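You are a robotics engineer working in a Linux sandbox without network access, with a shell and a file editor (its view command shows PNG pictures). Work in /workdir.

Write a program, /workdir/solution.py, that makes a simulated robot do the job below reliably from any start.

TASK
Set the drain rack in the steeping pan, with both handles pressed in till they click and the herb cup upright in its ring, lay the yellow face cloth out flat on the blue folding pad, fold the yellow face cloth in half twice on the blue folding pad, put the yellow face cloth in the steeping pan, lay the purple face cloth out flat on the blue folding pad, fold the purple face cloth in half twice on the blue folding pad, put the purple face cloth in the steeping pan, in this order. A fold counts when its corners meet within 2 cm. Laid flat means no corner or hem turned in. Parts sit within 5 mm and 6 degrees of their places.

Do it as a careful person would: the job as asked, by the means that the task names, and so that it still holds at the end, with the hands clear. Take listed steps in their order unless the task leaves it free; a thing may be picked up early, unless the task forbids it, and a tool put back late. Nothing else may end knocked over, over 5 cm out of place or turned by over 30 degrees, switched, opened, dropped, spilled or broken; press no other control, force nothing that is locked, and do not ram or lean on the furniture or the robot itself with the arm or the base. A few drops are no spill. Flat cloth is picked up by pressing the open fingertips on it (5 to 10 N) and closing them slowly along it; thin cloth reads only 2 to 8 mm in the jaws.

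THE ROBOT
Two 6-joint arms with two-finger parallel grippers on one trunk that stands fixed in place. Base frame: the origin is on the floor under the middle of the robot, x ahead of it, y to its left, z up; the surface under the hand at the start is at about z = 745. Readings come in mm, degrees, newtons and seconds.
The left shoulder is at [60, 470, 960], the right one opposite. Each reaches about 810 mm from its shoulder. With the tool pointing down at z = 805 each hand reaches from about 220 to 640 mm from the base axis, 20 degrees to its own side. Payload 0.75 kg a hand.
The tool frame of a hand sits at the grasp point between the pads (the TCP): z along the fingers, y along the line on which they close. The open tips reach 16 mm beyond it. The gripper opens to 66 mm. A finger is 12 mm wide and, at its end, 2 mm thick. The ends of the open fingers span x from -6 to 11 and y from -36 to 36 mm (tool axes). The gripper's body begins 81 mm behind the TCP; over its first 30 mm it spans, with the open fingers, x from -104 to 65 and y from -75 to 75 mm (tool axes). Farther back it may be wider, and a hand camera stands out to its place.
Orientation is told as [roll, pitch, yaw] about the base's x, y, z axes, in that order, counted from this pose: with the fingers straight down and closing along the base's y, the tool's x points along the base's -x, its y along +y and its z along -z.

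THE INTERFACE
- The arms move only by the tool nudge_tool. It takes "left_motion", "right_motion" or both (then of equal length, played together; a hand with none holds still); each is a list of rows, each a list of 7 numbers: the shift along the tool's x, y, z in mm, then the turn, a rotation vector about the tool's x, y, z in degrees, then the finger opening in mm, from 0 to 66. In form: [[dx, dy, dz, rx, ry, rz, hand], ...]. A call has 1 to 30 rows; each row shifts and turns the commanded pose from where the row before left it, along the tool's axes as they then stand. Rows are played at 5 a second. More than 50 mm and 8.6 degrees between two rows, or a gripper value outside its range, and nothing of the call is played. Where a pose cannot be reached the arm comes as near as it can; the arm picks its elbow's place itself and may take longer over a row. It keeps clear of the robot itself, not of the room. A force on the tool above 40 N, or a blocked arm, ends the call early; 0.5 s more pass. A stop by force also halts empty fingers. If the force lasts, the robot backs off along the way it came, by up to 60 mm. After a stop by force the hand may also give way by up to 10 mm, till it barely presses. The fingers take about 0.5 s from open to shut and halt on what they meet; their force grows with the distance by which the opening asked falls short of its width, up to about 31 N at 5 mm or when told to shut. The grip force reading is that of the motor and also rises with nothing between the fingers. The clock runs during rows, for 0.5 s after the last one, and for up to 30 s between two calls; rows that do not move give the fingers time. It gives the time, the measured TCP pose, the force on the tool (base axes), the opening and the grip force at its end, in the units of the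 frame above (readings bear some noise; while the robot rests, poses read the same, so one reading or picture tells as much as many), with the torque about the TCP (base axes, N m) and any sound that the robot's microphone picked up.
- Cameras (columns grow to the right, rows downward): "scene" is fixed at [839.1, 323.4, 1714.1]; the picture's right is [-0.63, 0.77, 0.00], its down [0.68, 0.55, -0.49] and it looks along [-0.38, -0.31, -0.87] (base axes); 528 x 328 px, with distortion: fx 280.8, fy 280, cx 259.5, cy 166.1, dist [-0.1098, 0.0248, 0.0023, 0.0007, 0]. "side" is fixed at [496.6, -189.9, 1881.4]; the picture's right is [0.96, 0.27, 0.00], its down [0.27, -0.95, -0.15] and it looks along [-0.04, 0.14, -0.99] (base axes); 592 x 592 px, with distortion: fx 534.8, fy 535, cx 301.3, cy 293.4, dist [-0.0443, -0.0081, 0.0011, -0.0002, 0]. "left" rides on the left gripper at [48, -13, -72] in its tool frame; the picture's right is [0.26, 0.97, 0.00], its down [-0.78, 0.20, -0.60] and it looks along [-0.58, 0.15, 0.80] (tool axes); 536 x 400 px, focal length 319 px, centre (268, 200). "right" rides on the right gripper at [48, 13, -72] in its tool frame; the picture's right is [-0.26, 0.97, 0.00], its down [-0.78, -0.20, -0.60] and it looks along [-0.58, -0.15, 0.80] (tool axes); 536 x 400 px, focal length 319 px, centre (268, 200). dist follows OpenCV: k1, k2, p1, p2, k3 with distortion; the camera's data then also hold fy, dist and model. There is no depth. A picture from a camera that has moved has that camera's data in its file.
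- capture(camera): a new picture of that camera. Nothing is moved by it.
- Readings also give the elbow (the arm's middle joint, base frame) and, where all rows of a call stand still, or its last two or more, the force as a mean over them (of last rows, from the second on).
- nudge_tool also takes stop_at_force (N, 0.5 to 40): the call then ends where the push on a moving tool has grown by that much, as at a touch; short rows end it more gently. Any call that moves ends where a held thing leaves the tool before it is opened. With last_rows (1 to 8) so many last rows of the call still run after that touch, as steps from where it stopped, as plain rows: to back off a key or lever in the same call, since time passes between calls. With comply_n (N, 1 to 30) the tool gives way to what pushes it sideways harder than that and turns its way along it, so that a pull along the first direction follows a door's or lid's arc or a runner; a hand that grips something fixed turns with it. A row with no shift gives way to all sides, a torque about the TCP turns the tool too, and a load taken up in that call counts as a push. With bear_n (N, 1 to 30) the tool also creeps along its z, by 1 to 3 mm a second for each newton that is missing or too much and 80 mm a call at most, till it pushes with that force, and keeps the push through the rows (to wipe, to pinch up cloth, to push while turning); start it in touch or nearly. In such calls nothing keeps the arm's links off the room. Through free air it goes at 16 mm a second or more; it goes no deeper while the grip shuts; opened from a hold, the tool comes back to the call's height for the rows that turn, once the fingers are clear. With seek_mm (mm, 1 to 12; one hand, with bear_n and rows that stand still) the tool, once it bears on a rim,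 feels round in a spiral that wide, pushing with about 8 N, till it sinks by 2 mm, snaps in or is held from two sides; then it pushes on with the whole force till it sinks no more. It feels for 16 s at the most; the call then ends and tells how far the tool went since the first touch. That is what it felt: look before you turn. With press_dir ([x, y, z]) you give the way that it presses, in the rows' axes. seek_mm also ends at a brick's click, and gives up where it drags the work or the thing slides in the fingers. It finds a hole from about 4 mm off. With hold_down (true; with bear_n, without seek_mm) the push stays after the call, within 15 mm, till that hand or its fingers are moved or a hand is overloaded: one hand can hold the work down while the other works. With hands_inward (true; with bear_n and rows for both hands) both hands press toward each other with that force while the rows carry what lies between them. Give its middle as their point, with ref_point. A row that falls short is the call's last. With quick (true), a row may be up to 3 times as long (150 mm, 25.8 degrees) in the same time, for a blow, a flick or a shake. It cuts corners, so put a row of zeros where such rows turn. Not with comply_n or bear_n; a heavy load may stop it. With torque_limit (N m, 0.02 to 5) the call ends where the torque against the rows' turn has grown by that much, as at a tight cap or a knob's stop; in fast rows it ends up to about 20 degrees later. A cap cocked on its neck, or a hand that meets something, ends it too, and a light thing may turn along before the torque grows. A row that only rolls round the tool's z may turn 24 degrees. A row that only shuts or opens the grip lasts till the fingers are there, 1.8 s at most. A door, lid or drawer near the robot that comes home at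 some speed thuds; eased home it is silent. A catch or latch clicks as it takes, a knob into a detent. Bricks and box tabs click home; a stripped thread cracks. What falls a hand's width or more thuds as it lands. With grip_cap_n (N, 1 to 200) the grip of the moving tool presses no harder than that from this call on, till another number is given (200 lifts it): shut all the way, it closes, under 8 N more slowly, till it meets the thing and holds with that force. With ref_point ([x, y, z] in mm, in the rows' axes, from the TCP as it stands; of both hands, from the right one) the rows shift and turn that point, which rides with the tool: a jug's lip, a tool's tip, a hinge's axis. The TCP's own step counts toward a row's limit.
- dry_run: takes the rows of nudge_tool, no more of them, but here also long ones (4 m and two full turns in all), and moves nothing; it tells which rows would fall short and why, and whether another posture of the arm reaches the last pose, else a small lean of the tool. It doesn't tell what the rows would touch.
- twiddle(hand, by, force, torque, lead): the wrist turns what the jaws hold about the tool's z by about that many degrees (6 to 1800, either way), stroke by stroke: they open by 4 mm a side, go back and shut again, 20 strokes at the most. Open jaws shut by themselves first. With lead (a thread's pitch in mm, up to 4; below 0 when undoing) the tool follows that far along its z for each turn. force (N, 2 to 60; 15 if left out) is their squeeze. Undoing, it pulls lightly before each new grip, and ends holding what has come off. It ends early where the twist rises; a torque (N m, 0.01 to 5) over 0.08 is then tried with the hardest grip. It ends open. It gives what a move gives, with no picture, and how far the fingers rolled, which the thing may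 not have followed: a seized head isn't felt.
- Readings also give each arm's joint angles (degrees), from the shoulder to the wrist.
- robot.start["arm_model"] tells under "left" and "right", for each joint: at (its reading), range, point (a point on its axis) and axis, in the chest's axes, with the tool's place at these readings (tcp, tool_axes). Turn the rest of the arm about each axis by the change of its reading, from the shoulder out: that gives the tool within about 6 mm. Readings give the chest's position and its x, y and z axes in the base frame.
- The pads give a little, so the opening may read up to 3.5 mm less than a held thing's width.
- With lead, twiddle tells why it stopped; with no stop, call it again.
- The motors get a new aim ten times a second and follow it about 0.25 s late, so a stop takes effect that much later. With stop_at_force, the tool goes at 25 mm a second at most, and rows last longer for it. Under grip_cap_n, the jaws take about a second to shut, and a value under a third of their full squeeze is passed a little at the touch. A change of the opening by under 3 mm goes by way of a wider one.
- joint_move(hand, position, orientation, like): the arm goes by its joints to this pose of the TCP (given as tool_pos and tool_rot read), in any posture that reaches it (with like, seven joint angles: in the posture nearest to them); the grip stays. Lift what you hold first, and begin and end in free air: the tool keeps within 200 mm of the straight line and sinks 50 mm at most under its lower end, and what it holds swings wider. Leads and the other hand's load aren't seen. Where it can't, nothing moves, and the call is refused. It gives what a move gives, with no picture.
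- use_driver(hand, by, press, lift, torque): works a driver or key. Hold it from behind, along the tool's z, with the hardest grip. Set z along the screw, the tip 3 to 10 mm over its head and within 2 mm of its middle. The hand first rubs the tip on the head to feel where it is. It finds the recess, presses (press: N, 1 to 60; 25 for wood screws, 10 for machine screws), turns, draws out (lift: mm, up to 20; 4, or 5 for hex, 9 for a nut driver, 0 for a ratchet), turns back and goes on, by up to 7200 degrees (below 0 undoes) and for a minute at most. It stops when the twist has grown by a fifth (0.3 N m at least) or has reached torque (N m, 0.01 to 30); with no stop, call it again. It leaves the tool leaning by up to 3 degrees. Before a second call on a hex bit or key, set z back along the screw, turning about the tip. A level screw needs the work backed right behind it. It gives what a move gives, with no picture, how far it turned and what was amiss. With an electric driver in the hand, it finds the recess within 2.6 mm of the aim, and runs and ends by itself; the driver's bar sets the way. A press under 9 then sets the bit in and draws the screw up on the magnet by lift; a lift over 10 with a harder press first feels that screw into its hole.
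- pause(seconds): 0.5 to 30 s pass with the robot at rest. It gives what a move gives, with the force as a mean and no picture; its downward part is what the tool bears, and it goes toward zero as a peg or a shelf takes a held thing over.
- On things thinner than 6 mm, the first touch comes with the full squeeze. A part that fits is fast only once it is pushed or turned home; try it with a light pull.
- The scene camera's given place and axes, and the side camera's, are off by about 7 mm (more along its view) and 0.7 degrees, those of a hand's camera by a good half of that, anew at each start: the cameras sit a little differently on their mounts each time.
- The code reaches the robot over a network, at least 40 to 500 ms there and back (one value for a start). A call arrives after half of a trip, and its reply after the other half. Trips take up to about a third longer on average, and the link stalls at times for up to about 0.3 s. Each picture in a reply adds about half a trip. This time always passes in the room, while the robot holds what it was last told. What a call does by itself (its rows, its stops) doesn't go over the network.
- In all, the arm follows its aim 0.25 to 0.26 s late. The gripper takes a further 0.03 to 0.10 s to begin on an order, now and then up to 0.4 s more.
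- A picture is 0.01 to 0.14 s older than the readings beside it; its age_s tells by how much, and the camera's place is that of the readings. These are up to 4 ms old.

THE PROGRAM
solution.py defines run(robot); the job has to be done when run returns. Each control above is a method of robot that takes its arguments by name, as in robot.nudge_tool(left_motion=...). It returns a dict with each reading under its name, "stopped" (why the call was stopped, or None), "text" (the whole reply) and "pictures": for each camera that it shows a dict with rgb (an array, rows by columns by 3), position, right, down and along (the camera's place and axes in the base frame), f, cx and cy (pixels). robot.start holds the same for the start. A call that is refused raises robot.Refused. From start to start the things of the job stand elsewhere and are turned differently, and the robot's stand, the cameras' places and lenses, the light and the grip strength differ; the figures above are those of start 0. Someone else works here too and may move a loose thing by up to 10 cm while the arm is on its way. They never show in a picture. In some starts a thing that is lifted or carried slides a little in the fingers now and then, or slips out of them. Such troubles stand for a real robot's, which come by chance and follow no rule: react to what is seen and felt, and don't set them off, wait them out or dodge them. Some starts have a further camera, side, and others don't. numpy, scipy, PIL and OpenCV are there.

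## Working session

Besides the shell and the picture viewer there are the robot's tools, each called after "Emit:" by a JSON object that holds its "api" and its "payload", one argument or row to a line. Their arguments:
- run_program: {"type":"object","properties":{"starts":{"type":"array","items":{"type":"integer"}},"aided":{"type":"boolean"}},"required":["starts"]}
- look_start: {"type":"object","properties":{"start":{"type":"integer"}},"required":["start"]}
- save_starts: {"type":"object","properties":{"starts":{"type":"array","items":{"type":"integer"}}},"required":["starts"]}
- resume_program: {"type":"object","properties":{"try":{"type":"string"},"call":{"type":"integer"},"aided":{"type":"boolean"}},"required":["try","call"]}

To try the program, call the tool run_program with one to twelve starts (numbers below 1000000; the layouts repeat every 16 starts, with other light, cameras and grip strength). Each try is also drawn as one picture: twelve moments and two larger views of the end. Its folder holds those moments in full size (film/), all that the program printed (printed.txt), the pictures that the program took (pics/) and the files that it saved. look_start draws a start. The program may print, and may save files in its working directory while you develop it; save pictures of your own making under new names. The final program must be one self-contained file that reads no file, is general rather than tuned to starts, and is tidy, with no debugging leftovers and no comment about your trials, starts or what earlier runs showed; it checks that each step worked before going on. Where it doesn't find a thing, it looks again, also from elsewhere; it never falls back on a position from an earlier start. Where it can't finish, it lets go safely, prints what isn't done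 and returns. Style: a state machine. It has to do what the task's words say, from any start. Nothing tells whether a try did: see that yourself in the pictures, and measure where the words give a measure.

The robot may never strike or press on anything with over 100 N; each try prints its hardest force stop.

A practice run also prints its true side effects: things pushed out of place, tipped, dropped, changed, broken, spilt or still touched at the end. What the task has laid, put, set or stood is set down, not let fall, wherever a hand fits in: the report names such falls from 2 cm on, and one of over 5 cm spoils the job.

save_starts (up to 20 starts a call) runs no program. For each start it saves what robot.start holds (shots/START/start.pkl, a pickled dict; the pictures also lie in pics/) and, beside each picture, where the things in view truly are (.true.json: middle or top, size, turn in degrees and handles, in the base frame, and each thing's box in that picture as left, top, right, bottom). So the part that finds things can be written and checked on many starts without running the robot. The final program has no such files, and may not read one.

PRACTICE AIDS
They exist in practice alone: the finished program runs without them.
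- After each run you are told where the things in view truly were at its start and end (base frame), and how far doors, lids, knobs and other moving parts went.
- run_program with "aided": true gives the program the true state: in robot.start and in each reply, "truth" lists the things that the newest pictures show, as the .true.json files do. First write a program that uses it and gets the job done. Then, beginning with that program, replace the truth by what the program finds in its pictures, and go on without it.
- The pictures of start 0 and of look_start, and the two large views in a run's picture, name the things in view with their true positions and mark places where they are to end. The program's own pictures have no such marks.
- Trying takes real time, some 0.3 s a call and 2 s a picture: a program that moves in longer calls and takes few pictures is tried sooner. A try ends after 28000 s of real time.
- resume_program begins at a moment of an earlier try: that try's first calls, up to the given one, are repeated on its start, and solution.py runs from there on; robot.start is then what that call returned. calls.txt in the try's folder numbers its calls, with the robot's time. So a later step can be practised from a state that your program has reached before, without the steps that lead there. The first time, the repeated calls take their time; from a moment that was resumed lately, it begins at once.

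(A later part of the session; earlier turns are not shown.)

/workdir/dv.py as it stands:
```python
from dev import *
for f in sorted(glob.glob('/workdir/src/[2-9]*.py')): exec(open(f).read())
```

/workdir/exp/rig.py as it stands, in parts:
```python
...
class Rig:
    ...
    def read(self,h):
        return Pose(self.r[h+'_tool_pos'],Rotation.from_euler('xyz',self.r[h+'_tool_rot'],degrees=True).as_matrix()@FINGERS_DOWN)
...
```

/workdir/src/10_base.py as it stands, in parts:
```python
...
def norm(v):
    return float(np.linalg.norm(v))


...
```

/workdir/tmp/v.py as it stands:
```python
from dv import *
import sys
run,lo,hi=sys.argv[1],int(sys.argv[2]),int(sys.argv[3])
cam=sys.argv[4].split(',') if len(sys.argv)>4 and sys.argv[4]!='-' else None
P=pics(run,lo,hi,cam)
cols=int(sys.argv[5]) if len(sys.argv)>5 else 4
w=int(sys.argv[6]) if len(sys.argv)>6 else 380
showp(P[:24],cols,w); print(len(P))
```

View /workdir/tmp/a.png

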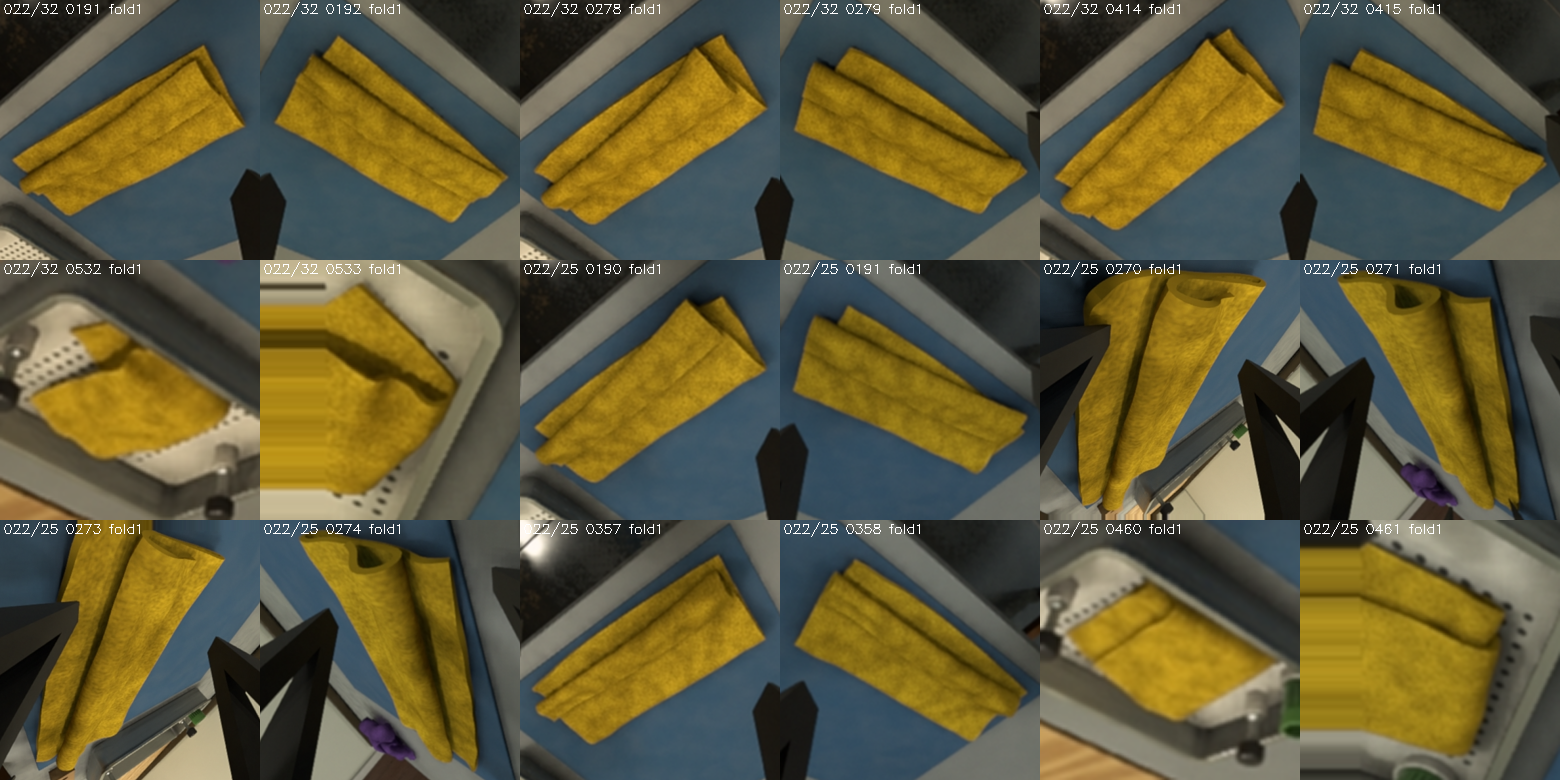

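```bash
cd /workdir; cat > tmp/s6.py <<'E'
import re,sys,glob,numpy as np
def V(l,k): return np.array(eval(re.search(k+r' (\[[^\]]*\])',l)[1]),float)
def N(l,k): return float(re.search(k+r' (-?[\d.]+)',l)[1])
def spreads(run):
  for f in sorted(glob.glob(f'/workdir/runs/{run}_start*/dev.log')):
    s=re.search(r'start(\d+)',f)[1]; cur=None; prev=None; area=0
    for l in open(f).read().split('ASSEMBLED')[-1].split('\n'):
        if l.startswith('> '): cur=dict(s=s,n=re.search(r'\[(\d+)',l)[1],P=[],E=[],before=prev,a0=area,flat0=flat,fail=False) if l.startswith('> spread') else cur if l.startswith('> recover') else None
        if l.startswith('I ['): area=N(l,'area'); flat='flat True' in l; I=l
        if cur and l.startswith('  P'): cur['P'].append(l)
        if cur and l.startswith('  E'): cur['E'].append(l)
        if cur and l.startswith('SETBACK'): cur['fail']=l
        m=re.match(r'  C  (\[\[.*\]\]) sides',l)
        if m:
            prev=np.array(eval(m[1]),float)
            if cur: cur.update(after=prev,a1=area,flat=flat,I=I); yield cur; cur=None
if __name__=='__main__':
  i=lambda v:str(np.round(v).astype(int).tolist()).replace(' ','')
  for D in spreads(sys.argv[1]):
    if D['s']=='29' or D['a0']<88 or len(D['P'])<2: continue
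    s=f"{D['s']}/{D['n']} {D['a0']:.0f}>{D['a1']:.0f}{'F' if D['flat'] else ' '}"
    for k,P in enumerate(D['P']):
        c,a=V(P,'corner'),V(P,'anchor'); j=np.argmin(np.linalg.norm(D['before'][:,:2]-c,axis=1))
        s+=f" | {i(c)} az{N(P,'az'):.0f} l{N(P,'lean'):.0f} c-a{i(D['before'][j,:2]-a)} j{N(P,'jaw')}"
        if len(D['E'])==2 and not D['fail']: s+=f" {'r' if N(D['E'][k],'way') else 'p'}{i(D['after'][j]-V(D['E'][k],'E .')*(1,1,0)-(0,0,752))}"
    print(s,'FAIL' if D['fail'] else '', '' if D['flat'] or D['a1']<94 else D['I'][D['I'].rindex('['):].replace(' ',''))
E
./py tmp/s6.py 022
```

```text
25/430 96>99F | [608,182] az-77 l32 c-a[42,16] j4.7 r[-44,11,2] | [616,-102] az53 l36 c-a[38,-31] j3.7 r[-50,-23,0]  
26/309 96>86  | [571,195] az-88 l12 c-a[51,8] j4.8 r[-17,5,29] | [559,-78] az88 l36 c-a[48,-22] j3.5 r[11,-13,7]  
26/426 92>76  | [557,214] az-87 l12 c-a[51,8] j3.3 r[46,3,8] | [560,-63] az79 l36 c-a[52,-18] j3.3 r[21,-24,7]  
26/546 99>99  | [563,206] az-87 l12 c-a[48,10] j3.8 r[-42,3,5] | [565,-76] az77 l36 c-a[44,-21] j3.5 r[-42,-14,2]  [8,7,8,9]
26/561 99>96  | [560,181] az-89 l12 c-a[48,4] j4.4 r[-45,2,2] | [563,-99] az86 l32 c-a[46,-12] j4.5 r[-45,-7,0]  [0,6,8,9]
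26/575 96>98  | [552,181] az-90 l12 c-a[36,13] j9.9 r[-47,-13,12] | [553,-70] az89 l36 c-a[51,-36] j4.1 r[3,-38,1]  [0,4,7,6]
26/593 98>75  | [563,161] az-91 l20 c-a[152,36] j0.1 | [546,-83] az88 l32 c-a[45,-49] j3.6 FAIL 
27/176 92>92  | [563,171] az-90 l16 c-a[43,8] j5.1 r[5,4,17] | [562,-105] az85 l32 c-a[42,-16] j3.9 r[-49,-14,0]  
27/187 92>97F | [566,127] az-84 l24 c-a[47,14] j3.8 r[-55,11,0] | [561,-147] az82 l20 c-a[42,-20] j5.3 r[-52,-17,3]  
27/299 96>88  | [555,141] az-93 l24 c-a[42,10] j4.7 r[8,5,14] | [541,-131] az85 l16 c-a[37,-20] j5.4 r[5,-13,7]  
27/313 88>97  | [565,140] az-83 l20 c-a[44,13] j3.6 r[-50,7,0] | [566,-133] az83 l24 c-a[43,-20] j3.9 r[-53,-12,3]  [8,8,8,2]
27/330 97>98F | [557,129] az-84 l20 c-a[46,15] j4.9 r[-51,7,1] | [558,-141] az93 l24 c-a[39,-13] j3.9 r[-47,-9,4]  
27/420 98>96  | [556,173] az-90 l16 c-a[44,11] j4.4 | [558,-102] az86 l28 c-a[20,-8] j0.2 FAIL [8,8,4,8]
27/434 96>85  | [295,166] az-92 l12 c-a[-64,10] j3.4 p[-12,6,1] | [288,-106] az87 l12 c-a[-66,-15] j4.2 p[-11,-12,0]  
27/536 98>98  | [547,202] az-88 l12 c-a[37,9] j4.1 r[-55,2,4] | [571,-71] az77 l36 c-a[43,-25] j4.8 r[-49,-11,14]  [1,9,8,8]
27/552 98>99F | [561,131] az-83 l24 c-a[40,14] j4.0 r[-51,13,2] | [558,-143] az83 l20 c-a[43,-17] j4.0 r[-60,-14,5]  
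28/216 98>98F | [576,221] az-95 l12 c-a[44,6] j4.0 r[-40,7,2] | [566,-59] az79 l36 c-a[46,-19] j3.6 r[-46,-9,2]  
28/365 98>90  | [565,183] az-89 l16 c-a[44,12] j3.7 r[8,1,17] | [563,-90] az87 l36 c-a[44,-16] j3.6 r[-52,-13,8]  
28/379 90>99F | [561,173] az-90 l16 c-a[47,8] j3.8 r[-47,4,1] | [551,-100] az86 l28 c-a[42,-8] j8.2 r[-46,-5,7]  
28/545 95>98F | [543,198] az-89 l12 c-a[45,12] j4.0 r[-52,6,4] | [551,-74] az88 l36 c-a[44,-19] j3.2 r[-57,-9,4]  
28/670 90>99F | [574,176] az-99 l32 c-a[41,0] j3.7 r[-40,8,8] | [499,-95] az70 l12 c-a[34,-30] j4.1 r[-52,-13,3]  
30/511 100>99  | [632,98] az-52 l36 c-a[19,6] j4.8 | [607,-171] az78 l32 c-a[45,-24] j0.0 FAIL [7,8,3,6]
30/520 99>86  | [627,102] az-72 l36 c-a[30,-12] j4.0 r[25,18,6] | [606,-167] az68 l28 c-a[48,-27] j4.4 r[21,-15,7]  
30/545 99>99  | [600,140] az-81 l36 c-a[48,4] j0.2 | [601,-140] az81 l36 c-a[45,-22] j3.8 FAIL [8,3,8,8]
30/554 99>85  | [341,133] az-90 l12 c-a[-54,6] j4.6 p[0,1,0] | [341,-140] az89 l12 c-a[-52,-15] j4.8 p[-13,-17,2]  
31/199 97>98F | [588,202] az-86 l20 c-a[43,28] j4.7 r[-56,20,9] | [609,-62] az66 l36 c-a[46,-21] j3.2 r[-52,-14,0]  
31/380 96>97F | [617,124] az-61 l36 c-a[37,40] j3.3 r[-53,29,1] | [602,-151] az80 l36 c-a[42,-11] j4.2 r[-40,-7,5]  
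31/648 99>99  | [609,127] az-71 l36 c-a[37,28] j3.8 r[-55,10,7] | [595,-155] az80 l32 c-a[43,-9] j3.6 r[-47,-14,4]  [8,9,7,6]
31/659 99>99  | [609,144] az-70 l32 c-a[39,33] j3.6 r[-50,18,13] | [611,-135] az71 l36 c-a[41,-13] j4.0 r[-52,-16,13]  [4,6,8,3]
31/670 99>99  | [611,132] az-71 l36 c-a[37,33] j4.1 r[-57,18,10] | [604,-148] az80 l36 c-a[42,-6] j5.5 r[-43,-3,12]  [5,9,6,4]
31/685 99>99F | [604,150] az-80 l36 c-a[37,27] j3.9 r[-52,20,5] | [615,-127] az71 l36 c-a[45,-13] j4.4 r[-56,-10,3]  
32/249 90>99F | [609,158] az-79 l36 c-a[50,22] j3.9 r[-48,15,3] | [608,-118] az72 l36 c-a[46,-19] j4.0 r[-48,-12,8]  
32/349 100>95F | [601,185] az-87 l32 c-a[40,17] j2.9 r[-19,5,1] | [600,-83] az65 l36 c-a[47,-33] j4.2 r[-79,-7,3]  
32/363 95>95F | [618,75] az-65 l36 c-a[44,10] j0.0 | [552,-193] az79 l12 c-a[51,-15] j3.4 FAIL 
32/377 95>98F | [626,67] az-55 l36 c-a[56,26] j4.3 r[-61,20,11] | [560,-195] az78 l12 c-a[56,-18] j3.6 r[-54,-10,4]  
32/497 100>100F | [614,127] az-71 l36 c-a[44,27] j4.0 r[-52,21,8] | [602,-157] az79 l36 c-a[48,-15] j3.9 r[-50,-11,5]  
33/354 98>101  | [553,133] az-84 l20 c-a[42,20] j3.9 r[-55,7,0] | [571,-134] az93 l36 c-a[36,-12] j3.8 r[-44,-3,16]  [0,8,6,8]
33/370 101>98F | [572,107] az-85 l36 c-a[25,26] j0.1 | [569,-159] az91 l24 c-a[69,12] j0.1 FAIL 
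33/465 93>97F | [558,121] az-84 l28 c-a[40,18] j4.2 r[-52,8,5] | [589,-155] az90 l36 c-a[45,-10] j3.8 r[-49,-12,3]  
33/571 93>53  | [566,127] az-84 l28 c-a[44,11] j3.1 | [572,-157] az91 l24 c-a[42,-8] j4.5 FAIL 
33/601 98>99F | [551,128] az-84 l20 c-a[48,17] j3.8 r[-46,9,1] | [558,-154] az92 l20 c-a[38,-7] j3.9 r[-46,0,2]  
34/190 98>84  | [564,207] az-87 l12 c-a[42,20] j3.9 r[11,14,6] | [554,-65] az79 l36 c-a[45,-16] j4.1 r[17,-14,6]  
34/218 97>98F | [563,174] az-90 l16 c-a[44,17] j3.8 r[-57,5,2] | [554,-99] az86 l28 c-a[43,-13] j3.8 r[-53,-6,0]  
35/390 97>81  | [520,110] az-77 l12 c-a[53,29] j4.1 r[23,16,6] | [555,-160] az91 l16 c-a[44,-10] j4.1 r[14,-7,13]  
35/439 98>93  | [561,83] az-87 l36 c-a[44,8] j0.0 | [574,-194] az88 l16 c-a[46,-1] j0.0 FAIL 
35/452 93>97F | [584,60] az-57 l36 c-a[44,29] j3.7 r[-49,21,0] | [573,-190] az88 l16 c-a[48,-7] j9.7 r[-40,-6,7]  
35/586 99>63  | [562,77] az-87 l36 c-a[41,15] j5.0 | [568,-193] az88 l12 c-a[45,-17] j0.0 FAIL 
35/626 96>77  | [561,61] az-79 l36 c-a[34,13] j0.1 | [557,-211] az87 l12 c-a[70,0] j0.3 FAIL 
35/650 89>98  | [567,71] az-78 l36 c-a[38,18] j4.1 r[-58,16,1] | [560,-207] az87 l12 c-a[41,-10] j4.3 r[-39,-3,4]  [8,7,8,3]
35/670 98>82  | [553,81] az-88 l36 c-a[39,16] j3.9 r[5,18,8] | [563,-191] az88 l12 c-a[38,-11] j10.1 r[13,-2,22]  
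```

```bash
cd /workdir; cat > tmp/fs.py <<'E'
import re,sys,glob
lim=int(sys.argv[2]) if len(sys.argv)>2 else 50
for f in sorted(glob.glob(f'/workdir/runs/{sys.argv[1]}_start*/dev.log')):
    s=re.search(r'start(\d+)',f)[1]; act=''; n0=0; out=[]
    for l in open(f):
        m=re.match(r'> (\w+) \[(\d+)',l)
        if m: act,n0=m[1],int(m[2])
        m=re.match(r'   # (\d+) \w+ \S+ stopped in row (\d+) \((\w+) hand\): the force on the tool passed its limit at (\d+)',l)
        if m and int(m[4])>=lim: out.append(f"{m[1]}:{act}+{int(m[1])-n0} r{m[2]}{m[3][0]} {m[4]}N")
    if out: print(s,'; '.join(out))
E
python3 tmp/fs.py 022 50; grep -h -o "out of reach[^]]*" runs/022_start*/dev.log | sed -E 's/[0-9]+/N/g' | cut -c1-120 | sort | uniq -c | sort -rn | head -8; sed '/ASSEMBLED/,$d' runs/022_start29/dev.log | tail -32 | sed -E 's/([0-9])\.[0-9]+/\1/g' | cut -c1-170
```

```text
24 342:spread+11 r2l 68N; 360:spread+13 r2l 54N
25 269:fold_once+15 r2l 54N
26 162:spread+13 r3l 62N; 179:spread+9 r2l 68N; 199:fold_once+15 r2l 68N; 340:spread+12 r4l 60N; 570:spread+9 r3r 67N
27 160:spread+12 r4l 89N; 415:spread+9 r3l 55N; 581:fold_once+15 r2l 51N
28 228:fold_once+1 r12l 55N; 343:spread+11 r3l 55N; 357:spread+9 r3l 52N; 374:spread+9 r3l 53N; 517:spread+1 r7l 58N; 556:spread+11 r2l 54N; 581:fold_once+17 r2l 50N; 652:spread+14 r3l 55N; 682:spread+12 r4l 61N
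29 250:spread+1 r9r 59N; 447:spread+14 r4r 50N; 547:spread+14 r4l 51N
30 486:spread+1 r12r 51N
33 311:spread+9 r2l 51N
34 185:spread+9 r2l 56N; 199:spread+9 r2l 96N; 312:recover+1 r2r 52N
35 410:spread+9 r2r 75N; 440:spread+1 r13l 51N; 679:spread+9 r3l 50N; 739:fold_twice+1 r2l 55N
    172 out of reach, approached as far as the arm can: row N (row N: the arm would meet the robot's body; short by N.N mm and N
    128 out of reach, approached as far as the arm can: row N (row N: joint N at its end (N is at the shoulder); short by N.N mm
     73 out of reach, approached as far as the arm can: row N (row N: joint N, N at its end (N is at the shoulder); short by N.N
     18 out of reach, approached as far as the arm can: row N (row N: joint N, N, N at its end (N is at the shoulder); short by 
      4 out of reach, approached as far as the arm can: row N (row N: the arm is stretched; short by N.N mm and N.N degrees)'
      4 out of reach, approached as far as the arm can: row N (row N: the arm can't take that pose from this posture; short by N
calib True 12 0 [500, -19, 748] [0, -0, -58]
[[30, 36, 40, 32, 33, nan, nan, nan, 41, 40, 36, nan], [22, nan, 24, 10, 29, 31, 7, nan, nan, 2, 10, 27]]
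[-0, -0, -0, 0, 0, 0, 0, -1, 0, -0, 0, -0, -0, 2, -2, -6, 0, -0, -0]
[0, -0, -0, -1, -0, -4, -0, 1, -0, -0, 0, -0, -0, 1, -0, -2, 0, 0, 0]
> survey [29] t=41 real=38
[298, -228, 814] [292, -430, 814] [300, -486, 803] [497, -377, 749]
> fit_handle [41] t=55 real=55
   # 56 nudge_tool 78 None ['heard: snap']
> set_rack [59] t=82 real=81
   # 71 nudge_tool 104 None ['heard: pop']
SETBACK set_rack the rack does not sit in the pan
> survey [81] t=121 real=116
[374, -398, 814] [300, -486, 803] [497, -378, 749]
> set_rack [93] t=134 real=129
SETBACK set_rack the rack was moved
> survey [103] t=151 real=141
[292, -430, 814] [298, -488, 803] [497, -378, 749]
> set_rack [115] t=166 real=156
SETBACK set_rack the rack was moved
   T drain  [496, -27, 765] y-57 t0 | herb c [297, -490, 774] y-50 t0 | liftin [291, -430, 778] y173 t0 | liftin [380, -399, 760] y-173 t79 | steepi [495, -380, 770] y-90
```

```bash
cd /workdir; cat src/60_assembly.py
```

```text
# ---------------------------------------------------------------- the rack, its handles and the cup

PIN_LENGTH, RING_DEPTH = 18.0, 12.0
SEATED_TOP = UP * (HANDLE_LENGTH - PIN_LENGTH)
KNOB_MIDDLE = UP * -9.0
CARRY_Z = 852.0
PECKS = np.array([(0, 0), (0, 0), (0, 2), (0, -2), (2.5, 0), (-2.5, 0), (2.5, 2.5), (-2.5, -2.5), (2.5, -2.5), (-2.5, 2.5),
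                  (5, 0), (-5, 0)]) @ np.eye(2, 3)
DIP = ((9, 4, -5, -10, 52), (9, 4, -5, -10, 31), (9, 4, 2, -10, 30), (9, 2, 1.5, -8, 18), (9, 0, 0, 3, 12),
       (3, 0, 0, 2, 6), (0, 0, 0, 0, -3))
SURVEY_POINTS = ((330, -500), (330, -330), (350, -170), (370, 0), (520, -200), (520, -500))


class Setback(Exception):
    """A step did not work; the state machine looks again and retries."""


class Part:
    """What the hand needs to know of an upright round part."""

    def __init__(self, name, field, profiles, length, width, depth, press):
        self.name, self.field, self.profiles = name, field, profiles
        self.length, self.width, self.depth, self.press = length, width, depth, press

    def fit(self, pictures, top, reach):
        """The place of its top when it stands upright near a place, and how clearly it shows."""
        pose, score = fit_round([(picture, WORLD) for picture in pictures], self.field, self.profiles[:1],
                                Pose(top, np.eye(3)), (*reach, 0, 0))
        return pose.p, score

    def in_hand(self, pictures, held):
        """Its pose in the hand: the one given, unless the pictures show that it has slid or swung."""
        views = [(picture, picture.tool) for picture in pictures]
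        same = fit_round(views, self.field, self.profiles, held, (1.5, 1, 1.5, 1.5, 2))[1]
        other, score = fit_round(views, self.field, self.profiles, held, (8, 1.5, 10, 2, 45))
        return other if score > 1.15 * same + 0.02 else held


HANDLE = Part("handle", blackness, (KNOB, *SHANK), HANDLE_LENGTH, 28.0, PIN_LENGTH, 18.0)
HERB_CUP = Part("herb cup", greenness, (CUP,), CUP_HEIGHT, 36.0, RING_DEPTH, 2.0)


class Assembly:
    """Sets the rack in the pan and fits its parts, all with the right hand."""

    def __init__(self, body, rack):
        self.body, self.hand = body, body.right
        self.rack, self.pan, self.cup, self.knobs = rack, None, None, []
        self.seated = [False, False]
        self.ring_votes, self.taken_at = [], None

    def see_rack(self, picture, trust=5.0):
        seen = locate_rack(picture, self.rack.p[2], self.rack, trust)
        if seen is not None:
            self.rack = turned_like(seen, self.rack)
            self.ring_votes.append([ring_relief(picture, pose) for pose in (self.rack, self.rack @ HALF_TURN)])
        return seen is not None

    def rack_stays(self, picture):
        """False if the holes that a near picture shows are not where the rack was seen."""
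        seen = locate_rack(picture, self.rack.p[2], self.rack, 1000)
        return seen is None or np.abs(turned_like(seen, self.rack).apply(SOCKETS) - self.rack.apply(SOCKETS)).max(1).min() < 4

    def ring(self):
        here, there = np.nanmedian(np.vstack([self.ring_votes, np.zeros(2)]), 0)
        return (self.rack if here > there else self.rack @ HALF_TURN).apply(RING)

    def seat_of(self, index):
        return self.rack.apply(SOCKETS[index] + SEATED_TOP)

    def rack_in_pan(self):
        if self.pan is None:
            return False
        return norm((self.rack.p - self.pan.p)[:2]) < 12 and self.rack.p[2] < PAD_Z + 4 and self.rack.R[2, 2] > 0.9994

    def posts(self, *but):
        """Everything that stands up from the bench, except at the places given."""
        posts = [(*top, 14) for top in self.knobs + [self.seat_of(i) for i in (0, 1) if self.seated[i]]]
        posts += [(*self.rack.apply(socket), 11) for socket in SOCKETS]
        posts += [(*self.cup, 18)] if self.cup is not None else []
        posts = [post for post in posts if all(norm(post[:2] - place[:2]) > 15 for place in but)]
        return posts + [(*point, 5) for point in self.pan.apply(rectangle(RIM_INNER + 4, RIM_Z - PAD_Z, 8)[0])]

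    def view(self, point, distance=340.0, lean=-10.0, twist=0.0):
        hand = self.hand
        if hand.pose.p[2] < 900:
            self.body.go(hand, hand.pose.shifted(UP * (910 - hand.pose.p[2])), ease=False)
        self.body.go(hand, hand.viewpoint(point, distance, lean, 0, twist), speed=200, spin=36)
        return self.body.look(hand)

    def survey(self, shift=vec(0, 0)):
        """Look over the bench for the rack, the pan, the cup and the loose handles."""
        pictures = [self.view(vec(*(shift + point), 790)) for point in SURVEY_POINTS]
        if not any([self.see_rack(picture) for picture in pictures]):
            raise Setback("the rack was not seen")
        pan, clearness = spot_pan(pictures)
        if clearness < 0.25:
            raise Setback("the pan was not seen")
        self.pan = fit_pan(pictures, pan)[0]
        (cup, score), = spot_uprights(pictures, greenness, 18, 797, 1)
        self.cup = vec(*cup[:2], TABLE_Z + CUP_HEIGHT) if score > 0.35 else None
        self.knobs = [vec(*place[:2], TABLE_Z + HANDLE_LENGTH + 2)
                      for place, score in spot_uprights(pictures, blackness, 14, 805, 5)
                      if score > 0.45 and (np.abs(self.rack.inverse().apply(place)[:2]) > RACK_HALF).any()]
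        self.knobs = self.knobs[:self.seated.count(False)]

    def take(self, part, top, target):
        """Pick a part up for a place; gives its top's pose in the hand, and the azimuth for that place."""
        body, hand, opening = self.body, self.hand, part.width + 22
        posts = self.posts(top, target)
        pictures = [self.view(top, 210, -18)]
        top, score = part.fit(pictures, top, (12, 12, 0))
        if score < 0.3:
            raise Setback(f"the {part.name} is no longer where it was seen")
        lean, take, put = plan_transfer(hand, top + KNOB_MIDDLE, target + KNOB_MIDDLE, opening, posts)
        R = tilted(take, lean)
        body.go(hand, gripping(top + UP * 60, R), gripping(top + UP * 28, R), opening=opening, speed=130)
        for stage in range(2):
            pictures.append(body.look(hand))
            top = part.fit(pictures, top, (3, 3, 3.5 - stage))[0]
            if part.fit(pictures[-1:], top, (1, 1, 0))[1] < 0.2:
                raise Setback(f"the {part.name} was moved")
            if stage == 0:
                body.go(hand, gripping(top + KNOB_MIDDLE, R), speed=60)
                body.settle({hand: gripping(top + KNOB_MIDDLE, R)})
        body.grip([hand], 0, 1.0)
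        if abs(hand.opening - part.width + 1.5) > 4:
            raise Setback(f"the {part.name} was missed")
        self.taken_at = hand.pose
        held = hand.pose.inverse() @ Pose(top, turn(UP * take))
        held.p[1] = 0
        return held, put

    def carry(self, part, *poses, **options):
        """Move with a part in the hand; a stop by force is tried once more, since a stretched arm reads its own friction."""
        stopped = self.body.go(self.hand, *poses, **options)
        if stopped and self.hand.opening > part.width - 7 and "left the tool" not in stopped:
            ahead = int(np.argmin([norm(pose.p - self.hand.pose.p) for pose in poses]))
            stopped = self.body.go(self.hand, *poses[ahead:], **dict(options, speed=50, spin=14))
        if stopped or self.hand.opening < part.width - 7:
            raise Setback(f"the {part.name} slipped or met something")

    def let_go(self):
        """After a setback: put back what the hand still holds, open, and rise."""
        body, hand = self.body, self.hand
        if self.taken_at is not None:
            body.grip([hand], 0, 0.4)
            if hand.opening > 15:
                high = max(hand.pose.p[2], self.taken_at.p[2] + 85)
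                body.go(hand, *[Pose(vec(*pose.p[:2], high), pose.R) for pose in (hand.pose, self.taken_at)], speed=100)
                body.go(hand, self.taken_at, speed=50, free=False)
        self.release(max(hand.opening, 28))

    def release(self, width):
        self.taken_at = None
        self.body.grip([self.hand], width + 20, 0.6)
        self.body.go(self.hand, self.hand.pose.shifted(UP * 60), speed=100)

    def insert(self, part, top, mouth):
        """Take a part and set its foot into an opening of the rack."""
        body, hand = self.body, self.hand
        held, azimuth = self.take(part, top, mouth() + UP * (part.length - part.depth))

        def over(height, aside=np.zeros(3)):
            upright = Pose(mouth() + UP * (part.length + height), turn(UP * azimuth))
            return upright.shifted(upright.R @ aside) @ held.inverse()

        def sunk():
            return over(0).p[2] - hand.pose.p[2]

        def lookout():
            sight = hand.mount.p + 330 * unit(TIP_MIDDLE - hand.mount.p)
            point = self.rack.p - over(0).R @ sight
            return Pose(level(point, max(point[2], over(CARRY_Z - mouth()[2]).p[2])), over(0).R)

        self.carry(part, Pose(level(hand.pose.p, lookout().p[2]), hand.pose.R), lookout(), speed=130)
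        pictures = [body.look(hand)]
        self.see_rack(pictures[0])
        self.carry(part, over(CARRY_Z - mouth()[2]), over(25), speed=110)
        body.heard = ""
        for aside in PECKS:
            pictures = [pictures[-1], body.look(hand)]
            if not self.rack_stays(pictures[-1]):
                raise Setback("the rack was moved")
            held = part.in_hand(pictures, held)
            self.carry(part, over(8, aside), speed=60, spin=14)
            body.settle({hand: over(8, aside)})
            body.go(hand, over(-10, aside), speed=18, free=False, ease=False)
            if 1.8 < sunk() < 6:
                body.go(hand, *[over(-11, aside + vec(0, side, 0)) for side in (2, -2, 0)], speed=8, free=False, ease=False)
            if sunk() >= 6:
                break
            self.carry(part, over(40), speed=60)
            pictures.append(body.look(hand))
            self.carry(part, over(18), speed=60)
        else:
            raise Setback(f"the {part.name} did not find its hole")
        for lead in np.arange(min(part.press, 6), part.press + 1, 4):
            body.go(hand, over(-part.depth - lead, aside), speed=25, free=False, ease=False)
            if "snap" in body.heard:
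                break
        body.go(hand, hand.pose, free=False)
        self.release(part.width)

    def press_on(self, top):
        """Push a knob down with the shut fingertips."""
        body, hand = self.body, self.hand
        R = hand.pose.R
        body.go(hand, Pose(top + UP * 15 - R @ TIP_MIDDLE, R), opening=0)
        for lead in (8, 14, 19):
            body.go(hand, Pose(top - UP * lead - R @ TIP_MIDDLE, R), speed=25, free=False, ease=False)
            if "snap" in body.heard:
                break
        body.go(hand, hand.pose.shifted(UP * 70), opening=OPEN)

    def fit_handle(self):
        if not self.knobs:
            raise Setback("no loose handle was seen")
        index = min((i for i in (0, 1) if not self.seated[i]), key=lambda i: norm(self.seat_of(i) - self.hand.shoulder))
        self.knobs.sort(key=lambda top: norm(top - self.rack.p))
        self.insert(HANDLE, self.knobs.pop(0), lambda: self.rack.apply(SOCKETS[index]))
        if "snap" not in self.body.heard:
            self.press_on(self.seat_of(index))
        if "snap" not in self.body.heard:
            raise Setback("the handle did not click")
        self.seated[index] = True

    def fit_cup(self):
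        if self.cup is None:
            raise Setback("the herb cup was not seen")
        self.insert(HERB_CUP, self.cup, self.ring)
        self.cup = self.ring() + UP * (CUP_HEIGHT - RING_DEPTH)

    def plan_carry(self, index):
        """A grasp on a seated handle that closes along the rack, in the rack's frame, and the rack's pose in the pan."""
        hand, knob = self.hand, SOCKETS[index] + SEATED_TOP + KNOB_MIDDLE
        posts = self.posts(self.seat_of(index))
        plans = []
        for home in (self.pan, self.pan @ HALF_TURN):
            for azimuth in (0, 180):
                for skew in (-10, 0, 10):
                    for lean in range(-10, 56, 5):
                        grasp = gripping(knob, tilted(azimuth + skew, lean))
                        score = merit(hand, self.rack @ grasp, 48, posts, 10) + merit(hand, home @ grasp, 48, posts, 90)
                        plans.append((score - 0.1 * abs(lean) - 0.5 * abs(skew), len(plans), grasp, home))
        return max(plans)[2:]

    def set_rack(self):
        """Carry the rack by one handle, and dip it into the pan far corner first."""
        body, hand, index = self.body, self.hand, self.seated.index(True)
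        views = [self.view(self.pan.apply(vec(0, along, 40)), 330, -20, twist) for along, twist in ((-50, 20), (50, -20))]
        self.pan, clearness = fit_pan(views, self.pan)
        if clearness < 0.2:
            raise Setback("the pan is no longer where it was seen")
        if not self.see_rack(self.view((self.rack.p + self.seat_of(index)) / 2, 300, 0)):
            raise Setback("the rack is no longer where it was seen")
        grasp, home = self.plan_carry(index)
        body.go(hand, (self.rack @ grasp).shifted(UP * 100), (self.rack @ grasp).shifted(UP * 30), opening=48)
        knob, score = HANDLE.fit([body.look(hand)], self.seat_of(index), (5, 5, 0))
        if score < 0.3:
            raise Setback("the rack was moved")
        self.rack = self.rack.shifted(knob - self.seat_of(index))
        body.go(hand, self.rack @ grasp, speed=60)
        body.settle({hand: self.rack @ grasp})
        body.grip([hand], 0, 1.0)
        self.taken_at, grasp = hand.pose, self.rack.inverse() @ hand.pose
        level = Pose(vec(*self.rack.p[:2], PAD_Z + 85), turn(UP * bearing(self.rack.R[:, 0])))
        self.carry(HANDLE, level @ grasp, home.shifted(UP * 85) @ grasp, speed=110, spin=26)
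        self.rack = hand.pose @ grasp.inverse()
        knob = self.seat_of(index)
        if self.see_rack(body.look(hand), trust=100) and norm(self.seat_of(index) - knob) < 9:
            self.rack = self.rack.shifted((knob - self.seat_of(index)) * (0.5, 0.5, 1))
            grasp = self.rack.inverse() @ hand.pose
        far, way = 1 - 2 * index, []
        corner = vec(RACK_HALF[0], far * RACK_HALF[1], 6)
        for pitch, roll, aside, ahead, height in DIP:
            R = turn([-far * pitch, 0, 0]) @ turn([0, roll, 0])
            way.append(home @ Pose(corner + vec(aside, far * ahead, height) - R @ corner, R) @ grasp)
        self.carry(HANDLE, way[0], speed=70, spin=14)
        self.carry(HANDLE, *way[1:], speed=30, spin=7, free=False, ease=False)
        self.rack = hand.pose @ grasp.inverse()
        self.release(HANDLE.width)
        if not self.see_rack(self.view(self.rack.p, 300, -15)) or not self.rack_in_pan():
            raise Setback("the rack does not sit in the pan")
        self.pan = self.rack
```

```bash
cd /workdir; sed -n '59,82p' runs/022_start29/calls.txt | tr '\n' ';' | sed 's/nudge_tool/n/g'; echo; grep -c pop runs/02[12]_start*/dev.log | grep -v ':0'; sed '/ASSEMBLED/,$d' runs/022_start28/dev.log | tail -14 | sed -E 's/([0-9])\.[0-9]+/\1/g' | cut -c1-150; cat src/45_parts.py | sed -n '1,110p'; ./py tmp/v.py 022_start29 60 81 - 4 380
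```

```text
59 82.8 s n;60 83.6 s n;61 86.4 s n;62 86.4 s capture;63 88.6 s n;64 88.7 s capture;65 91.3 s n;66 91.4 s capture;67 95.9 s n;68 95.9 s capture;69 97.8 s n;70 99.9 s n;71 104.6 s n;72 104.7 s capture;73 106.5 s n;74 111.5 s n;75 113.1 s n;76 114.6 s n;77 115.5 s n;78 118.9 s n;79 118.9 s capture;80 120.3 s n;81 121.9 s n;82 124.1 s n;
runs/022_start29/dev.log:1
SETBACK fit_handle no loose handle was seen
> survey [81] t=122 real=117
[298, -358, 803] [497, -278, 749]
> set_rack [93] t=135 real=132
rack [501, -276, 749] [-0, -0, 89] pan [501, -276, 749] [-0, -0, 89]
> fit_handle [113] t=169 real=166
SETBACK fit_handle no loose handle was seen
> survey [115] t=173 real=168
[296, -356, 803] [499, -277, 749]
> set_rack [127] t=186 real=181
rack [501, -278, 749] [-0, -0, 89] pan [501, -278, 749] [-0, -0, 89]
> fit_handle [146] t=219 real=213
SETBACK fit_handle no loose handle was seen
   T drain  [499, -281, 765] y90 t0 | herb c [296, -360, 774] y-133 t0 | liftin [379, -280, 797] y-125 t0 | liftin [312, -290, 778] y-147 t0 | steepi 


# ---------------------------------------------------------------- seeing the handles, the cup and the pan

HANDLE_LENGTH, CUP_HEIGHT = 67.0, 58.0
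KNOB = ((0.0, 8.8), (-0.4, 10.6), (-1.4, 12.2), (-3.0, 13.3), (-4.9, 13.6), (-16.5, 13.6))
SHANK = (((-17.0, 4.9), (-45.0, 4.9)), ((-45.0, 7.8), (-48.0, 7.8)), ((-48.0, 5.0), (-66.0, 5.0), (-67.0, 4.0)))
CUP = ((0.0, 18.0), (-CUP_HEIGHT, 18.0))
FINGER_OUTLINE = np.array([(x, y + flare, z) for x in (-8, 13) for y, z, flare in
                           ((-1, 19, 0), (4, 19, 0), (-1, -55, 0), (4, -55, 62))])


def finger_mask(picture):
    """The pixels of a hand's picture that its own fingers cover."""
    mask = np.zeros(picture.rgb.shape[:2], np.uint8)
    for side in (-1, 1):
        points = picture.tool.apply((FINGER_OUTLINE + vec(0, picture.opening / 2, 0)) * (1, side, 1))
        cv2.fillConvexPoly(mask, cv2.convexHull(np.clip(picture.project(points), -3000, 3000).astype(np.int32)), 1)
    return mask > 0


def darkness(picture):
    return -np.log(cv2.GaussianBlur(picture.rgb.max(2).astype(np.float32), (0, 0), 0.7) + 8)


def blackness(picture):
    """Darkness that does not count where it has the colour of a cloth or of the cup."""
    smooth = cv2.GaussianBlur(picture.rgb, (0, 0), 1.0)
    coloured = np.max([likeness(smooth, colour) for colour in ("yellow", "purple", "green")], 0) > 0.2
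    return np.where(coloured, np.minimum(darkness(picture), -4.8), darkness(picture))


def greenness(picture):
    return 0.3 * likeness(cv2.GaussianBlur(picture.rgb, (0, 0), 0.7), "green")


def contour(picture, pose, profiles):
    """For each convex piece of a round thing: points along its free outline, and the normals there in the picture."""
    hulls = []
    for profile in profiles:
        points = np.vstack([circle(UP * z, radius, 36) for z, radius in profile])
        corners = cv2.convexHull(picture.project(pose.apply(points)).astype(np.float32), returnPoints=False).ravel()
        loop = points[np.append(corners, corners[0])]
        along = np.append(0, np.cumsum(np.linalg.norm(np.diff(loop, axis=0), axis=1)))
        points = np.column_stack([np.interp(np.linspace(0, along[-1], 40, endpoint=False), along, column) for column in loop.T])
        hulls.append((points, picture.project(pose.apply(points)).astype(np.float32)))
    result = []
    for points, pixels in hulls:
        normals = (np.roll(pixels, -1, 0) - np.roll(pixels, 1, 0)) @ np.array([[0, -1], [1, 0]])
        normals *= np.sign(((pixels - pixels.mean(0)) * normals).sum()) / np.linalg.norm(normals, axis=1, keepdims=True)
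        free = [all(cv2.pointPolygonTest(other, tuple(map(float, pixel)), True) < -1 for _, other in hulls[1:]
                    if other is not pixels) or not result for pixel in pixels]
        result.append((points[free], normals[free]))
    return result


def fit_round(views, field, profiles, pose, reach):
    """The pose of a round thing's top that fits its outline best, and how well it does.

    A view is a picture and the frame that the pose is given in. The field is higher on the first piece than round it;
    further pieces only differ from their ground. Reach bounds three shifts and two tilts along the pose's axes.
    """
    fields = [np.where(finger_mask(picture), np.nan, field(picture)) for picture, _ in views]
    reach, pivot = vec(*reach), UP * -9.0
    random = np.random.default_rng(0)
    best, trials = np.zeros(5), random.uniform(-1, 1, (4 ** np.count_nonzero(reach) * 4 + 300, 5))

    def poses(changes):
        spins = Rotation.from_rotvec(changes[:, 3:] * reach[3:] @ np.eye(2, 3), degrees=True).as_matrix()
        return pose.apply(changes[:, :3] * reach[:3] + pivot - spins @ pivot), pose.R @ spins

    for gap in (2.0, 1.4, 1.0, 0.7, 0.6, 0.6):
        trials[0] = best
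        tops, axes = poses(trials)
        scores = -0.03 * ((trials * (reach > 0)) ** 2).sum(1)
        for (picture, frame), values in zip(views, fields):
            camera = frame.inverse() @ picture.pose
            across = max(gap * picture.K[0, 0] / norm(tops[0] - camera.p), 1.2)
            for piece, (points, normals) in enumerate(contour(picture, frame @ Pose(tops[0], axes[0]), profiles)):
                pixels = picture.project(tops[:, None] + points @ axes.transpose(0, 2, 1), camera)
                contrast = np.nan_to_num(sample(values, pixels - across * normals) - sample(values, pixels + across * normals))
                gains = 0.5 * np.tanh(np.abs(contrast) / 0.25) if piece else np.tanh(contrast / 0.5)
                scores = scores + gains.sum(1) / 40 / len(views)
                if piece == 0 and len(profiles) > 1:
                    values = cv2.fillConvexPoly(values.copy(), (pixels[0] + 3 * normals).astype(np.int32), np.nan)
        elite = trials[np.argsort(-scores)[:max(12, len(trials) // 100)]]
        best = elite[0]
        trials = np.clip(random.multivariate_normal(best, np.cov(elite.T) + 1e-4 * np.eye(5), 400), -1, 1)
    return Pose(*(part[0] for part in poses(best[None]))), float(scores.max())


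BENCH = Chart(vec(490, -220), vec(260, 480), 2.0)
RIM_Z = 795.0
RIM_INNER, RIM_OUTER = vec(107.0, 147.0), vec(115.5, 155.5)


def level_view(picture, field, chart, z):
    return sample(np.where(finger_mask(picture), np.nan, field(picture)), picture.project(chart.points(z)))


def moved(image, shift):
    """The image's values at each cell plus a shift in cells."""
    return cv2.warpAffine(image, np.array([[1, 0, shift[0]], [0, 1, shift[1]]], float), image.shape[::-1],
                          flags=cv2.INTER_LINEAR | cv2.WARP_INVERSE_MAP, borderValue=np.nan)


def spot_uprights(pictures, field, radius, z, count):
    """The places on the bench where the pictures agree best on a round thing at this height, with scores."""
    total, views = np.zeros(BENCH.xy.shape[:2]), np.zeros(BENCH.xy.shape[:2])
    for picture in pictures:
6
```

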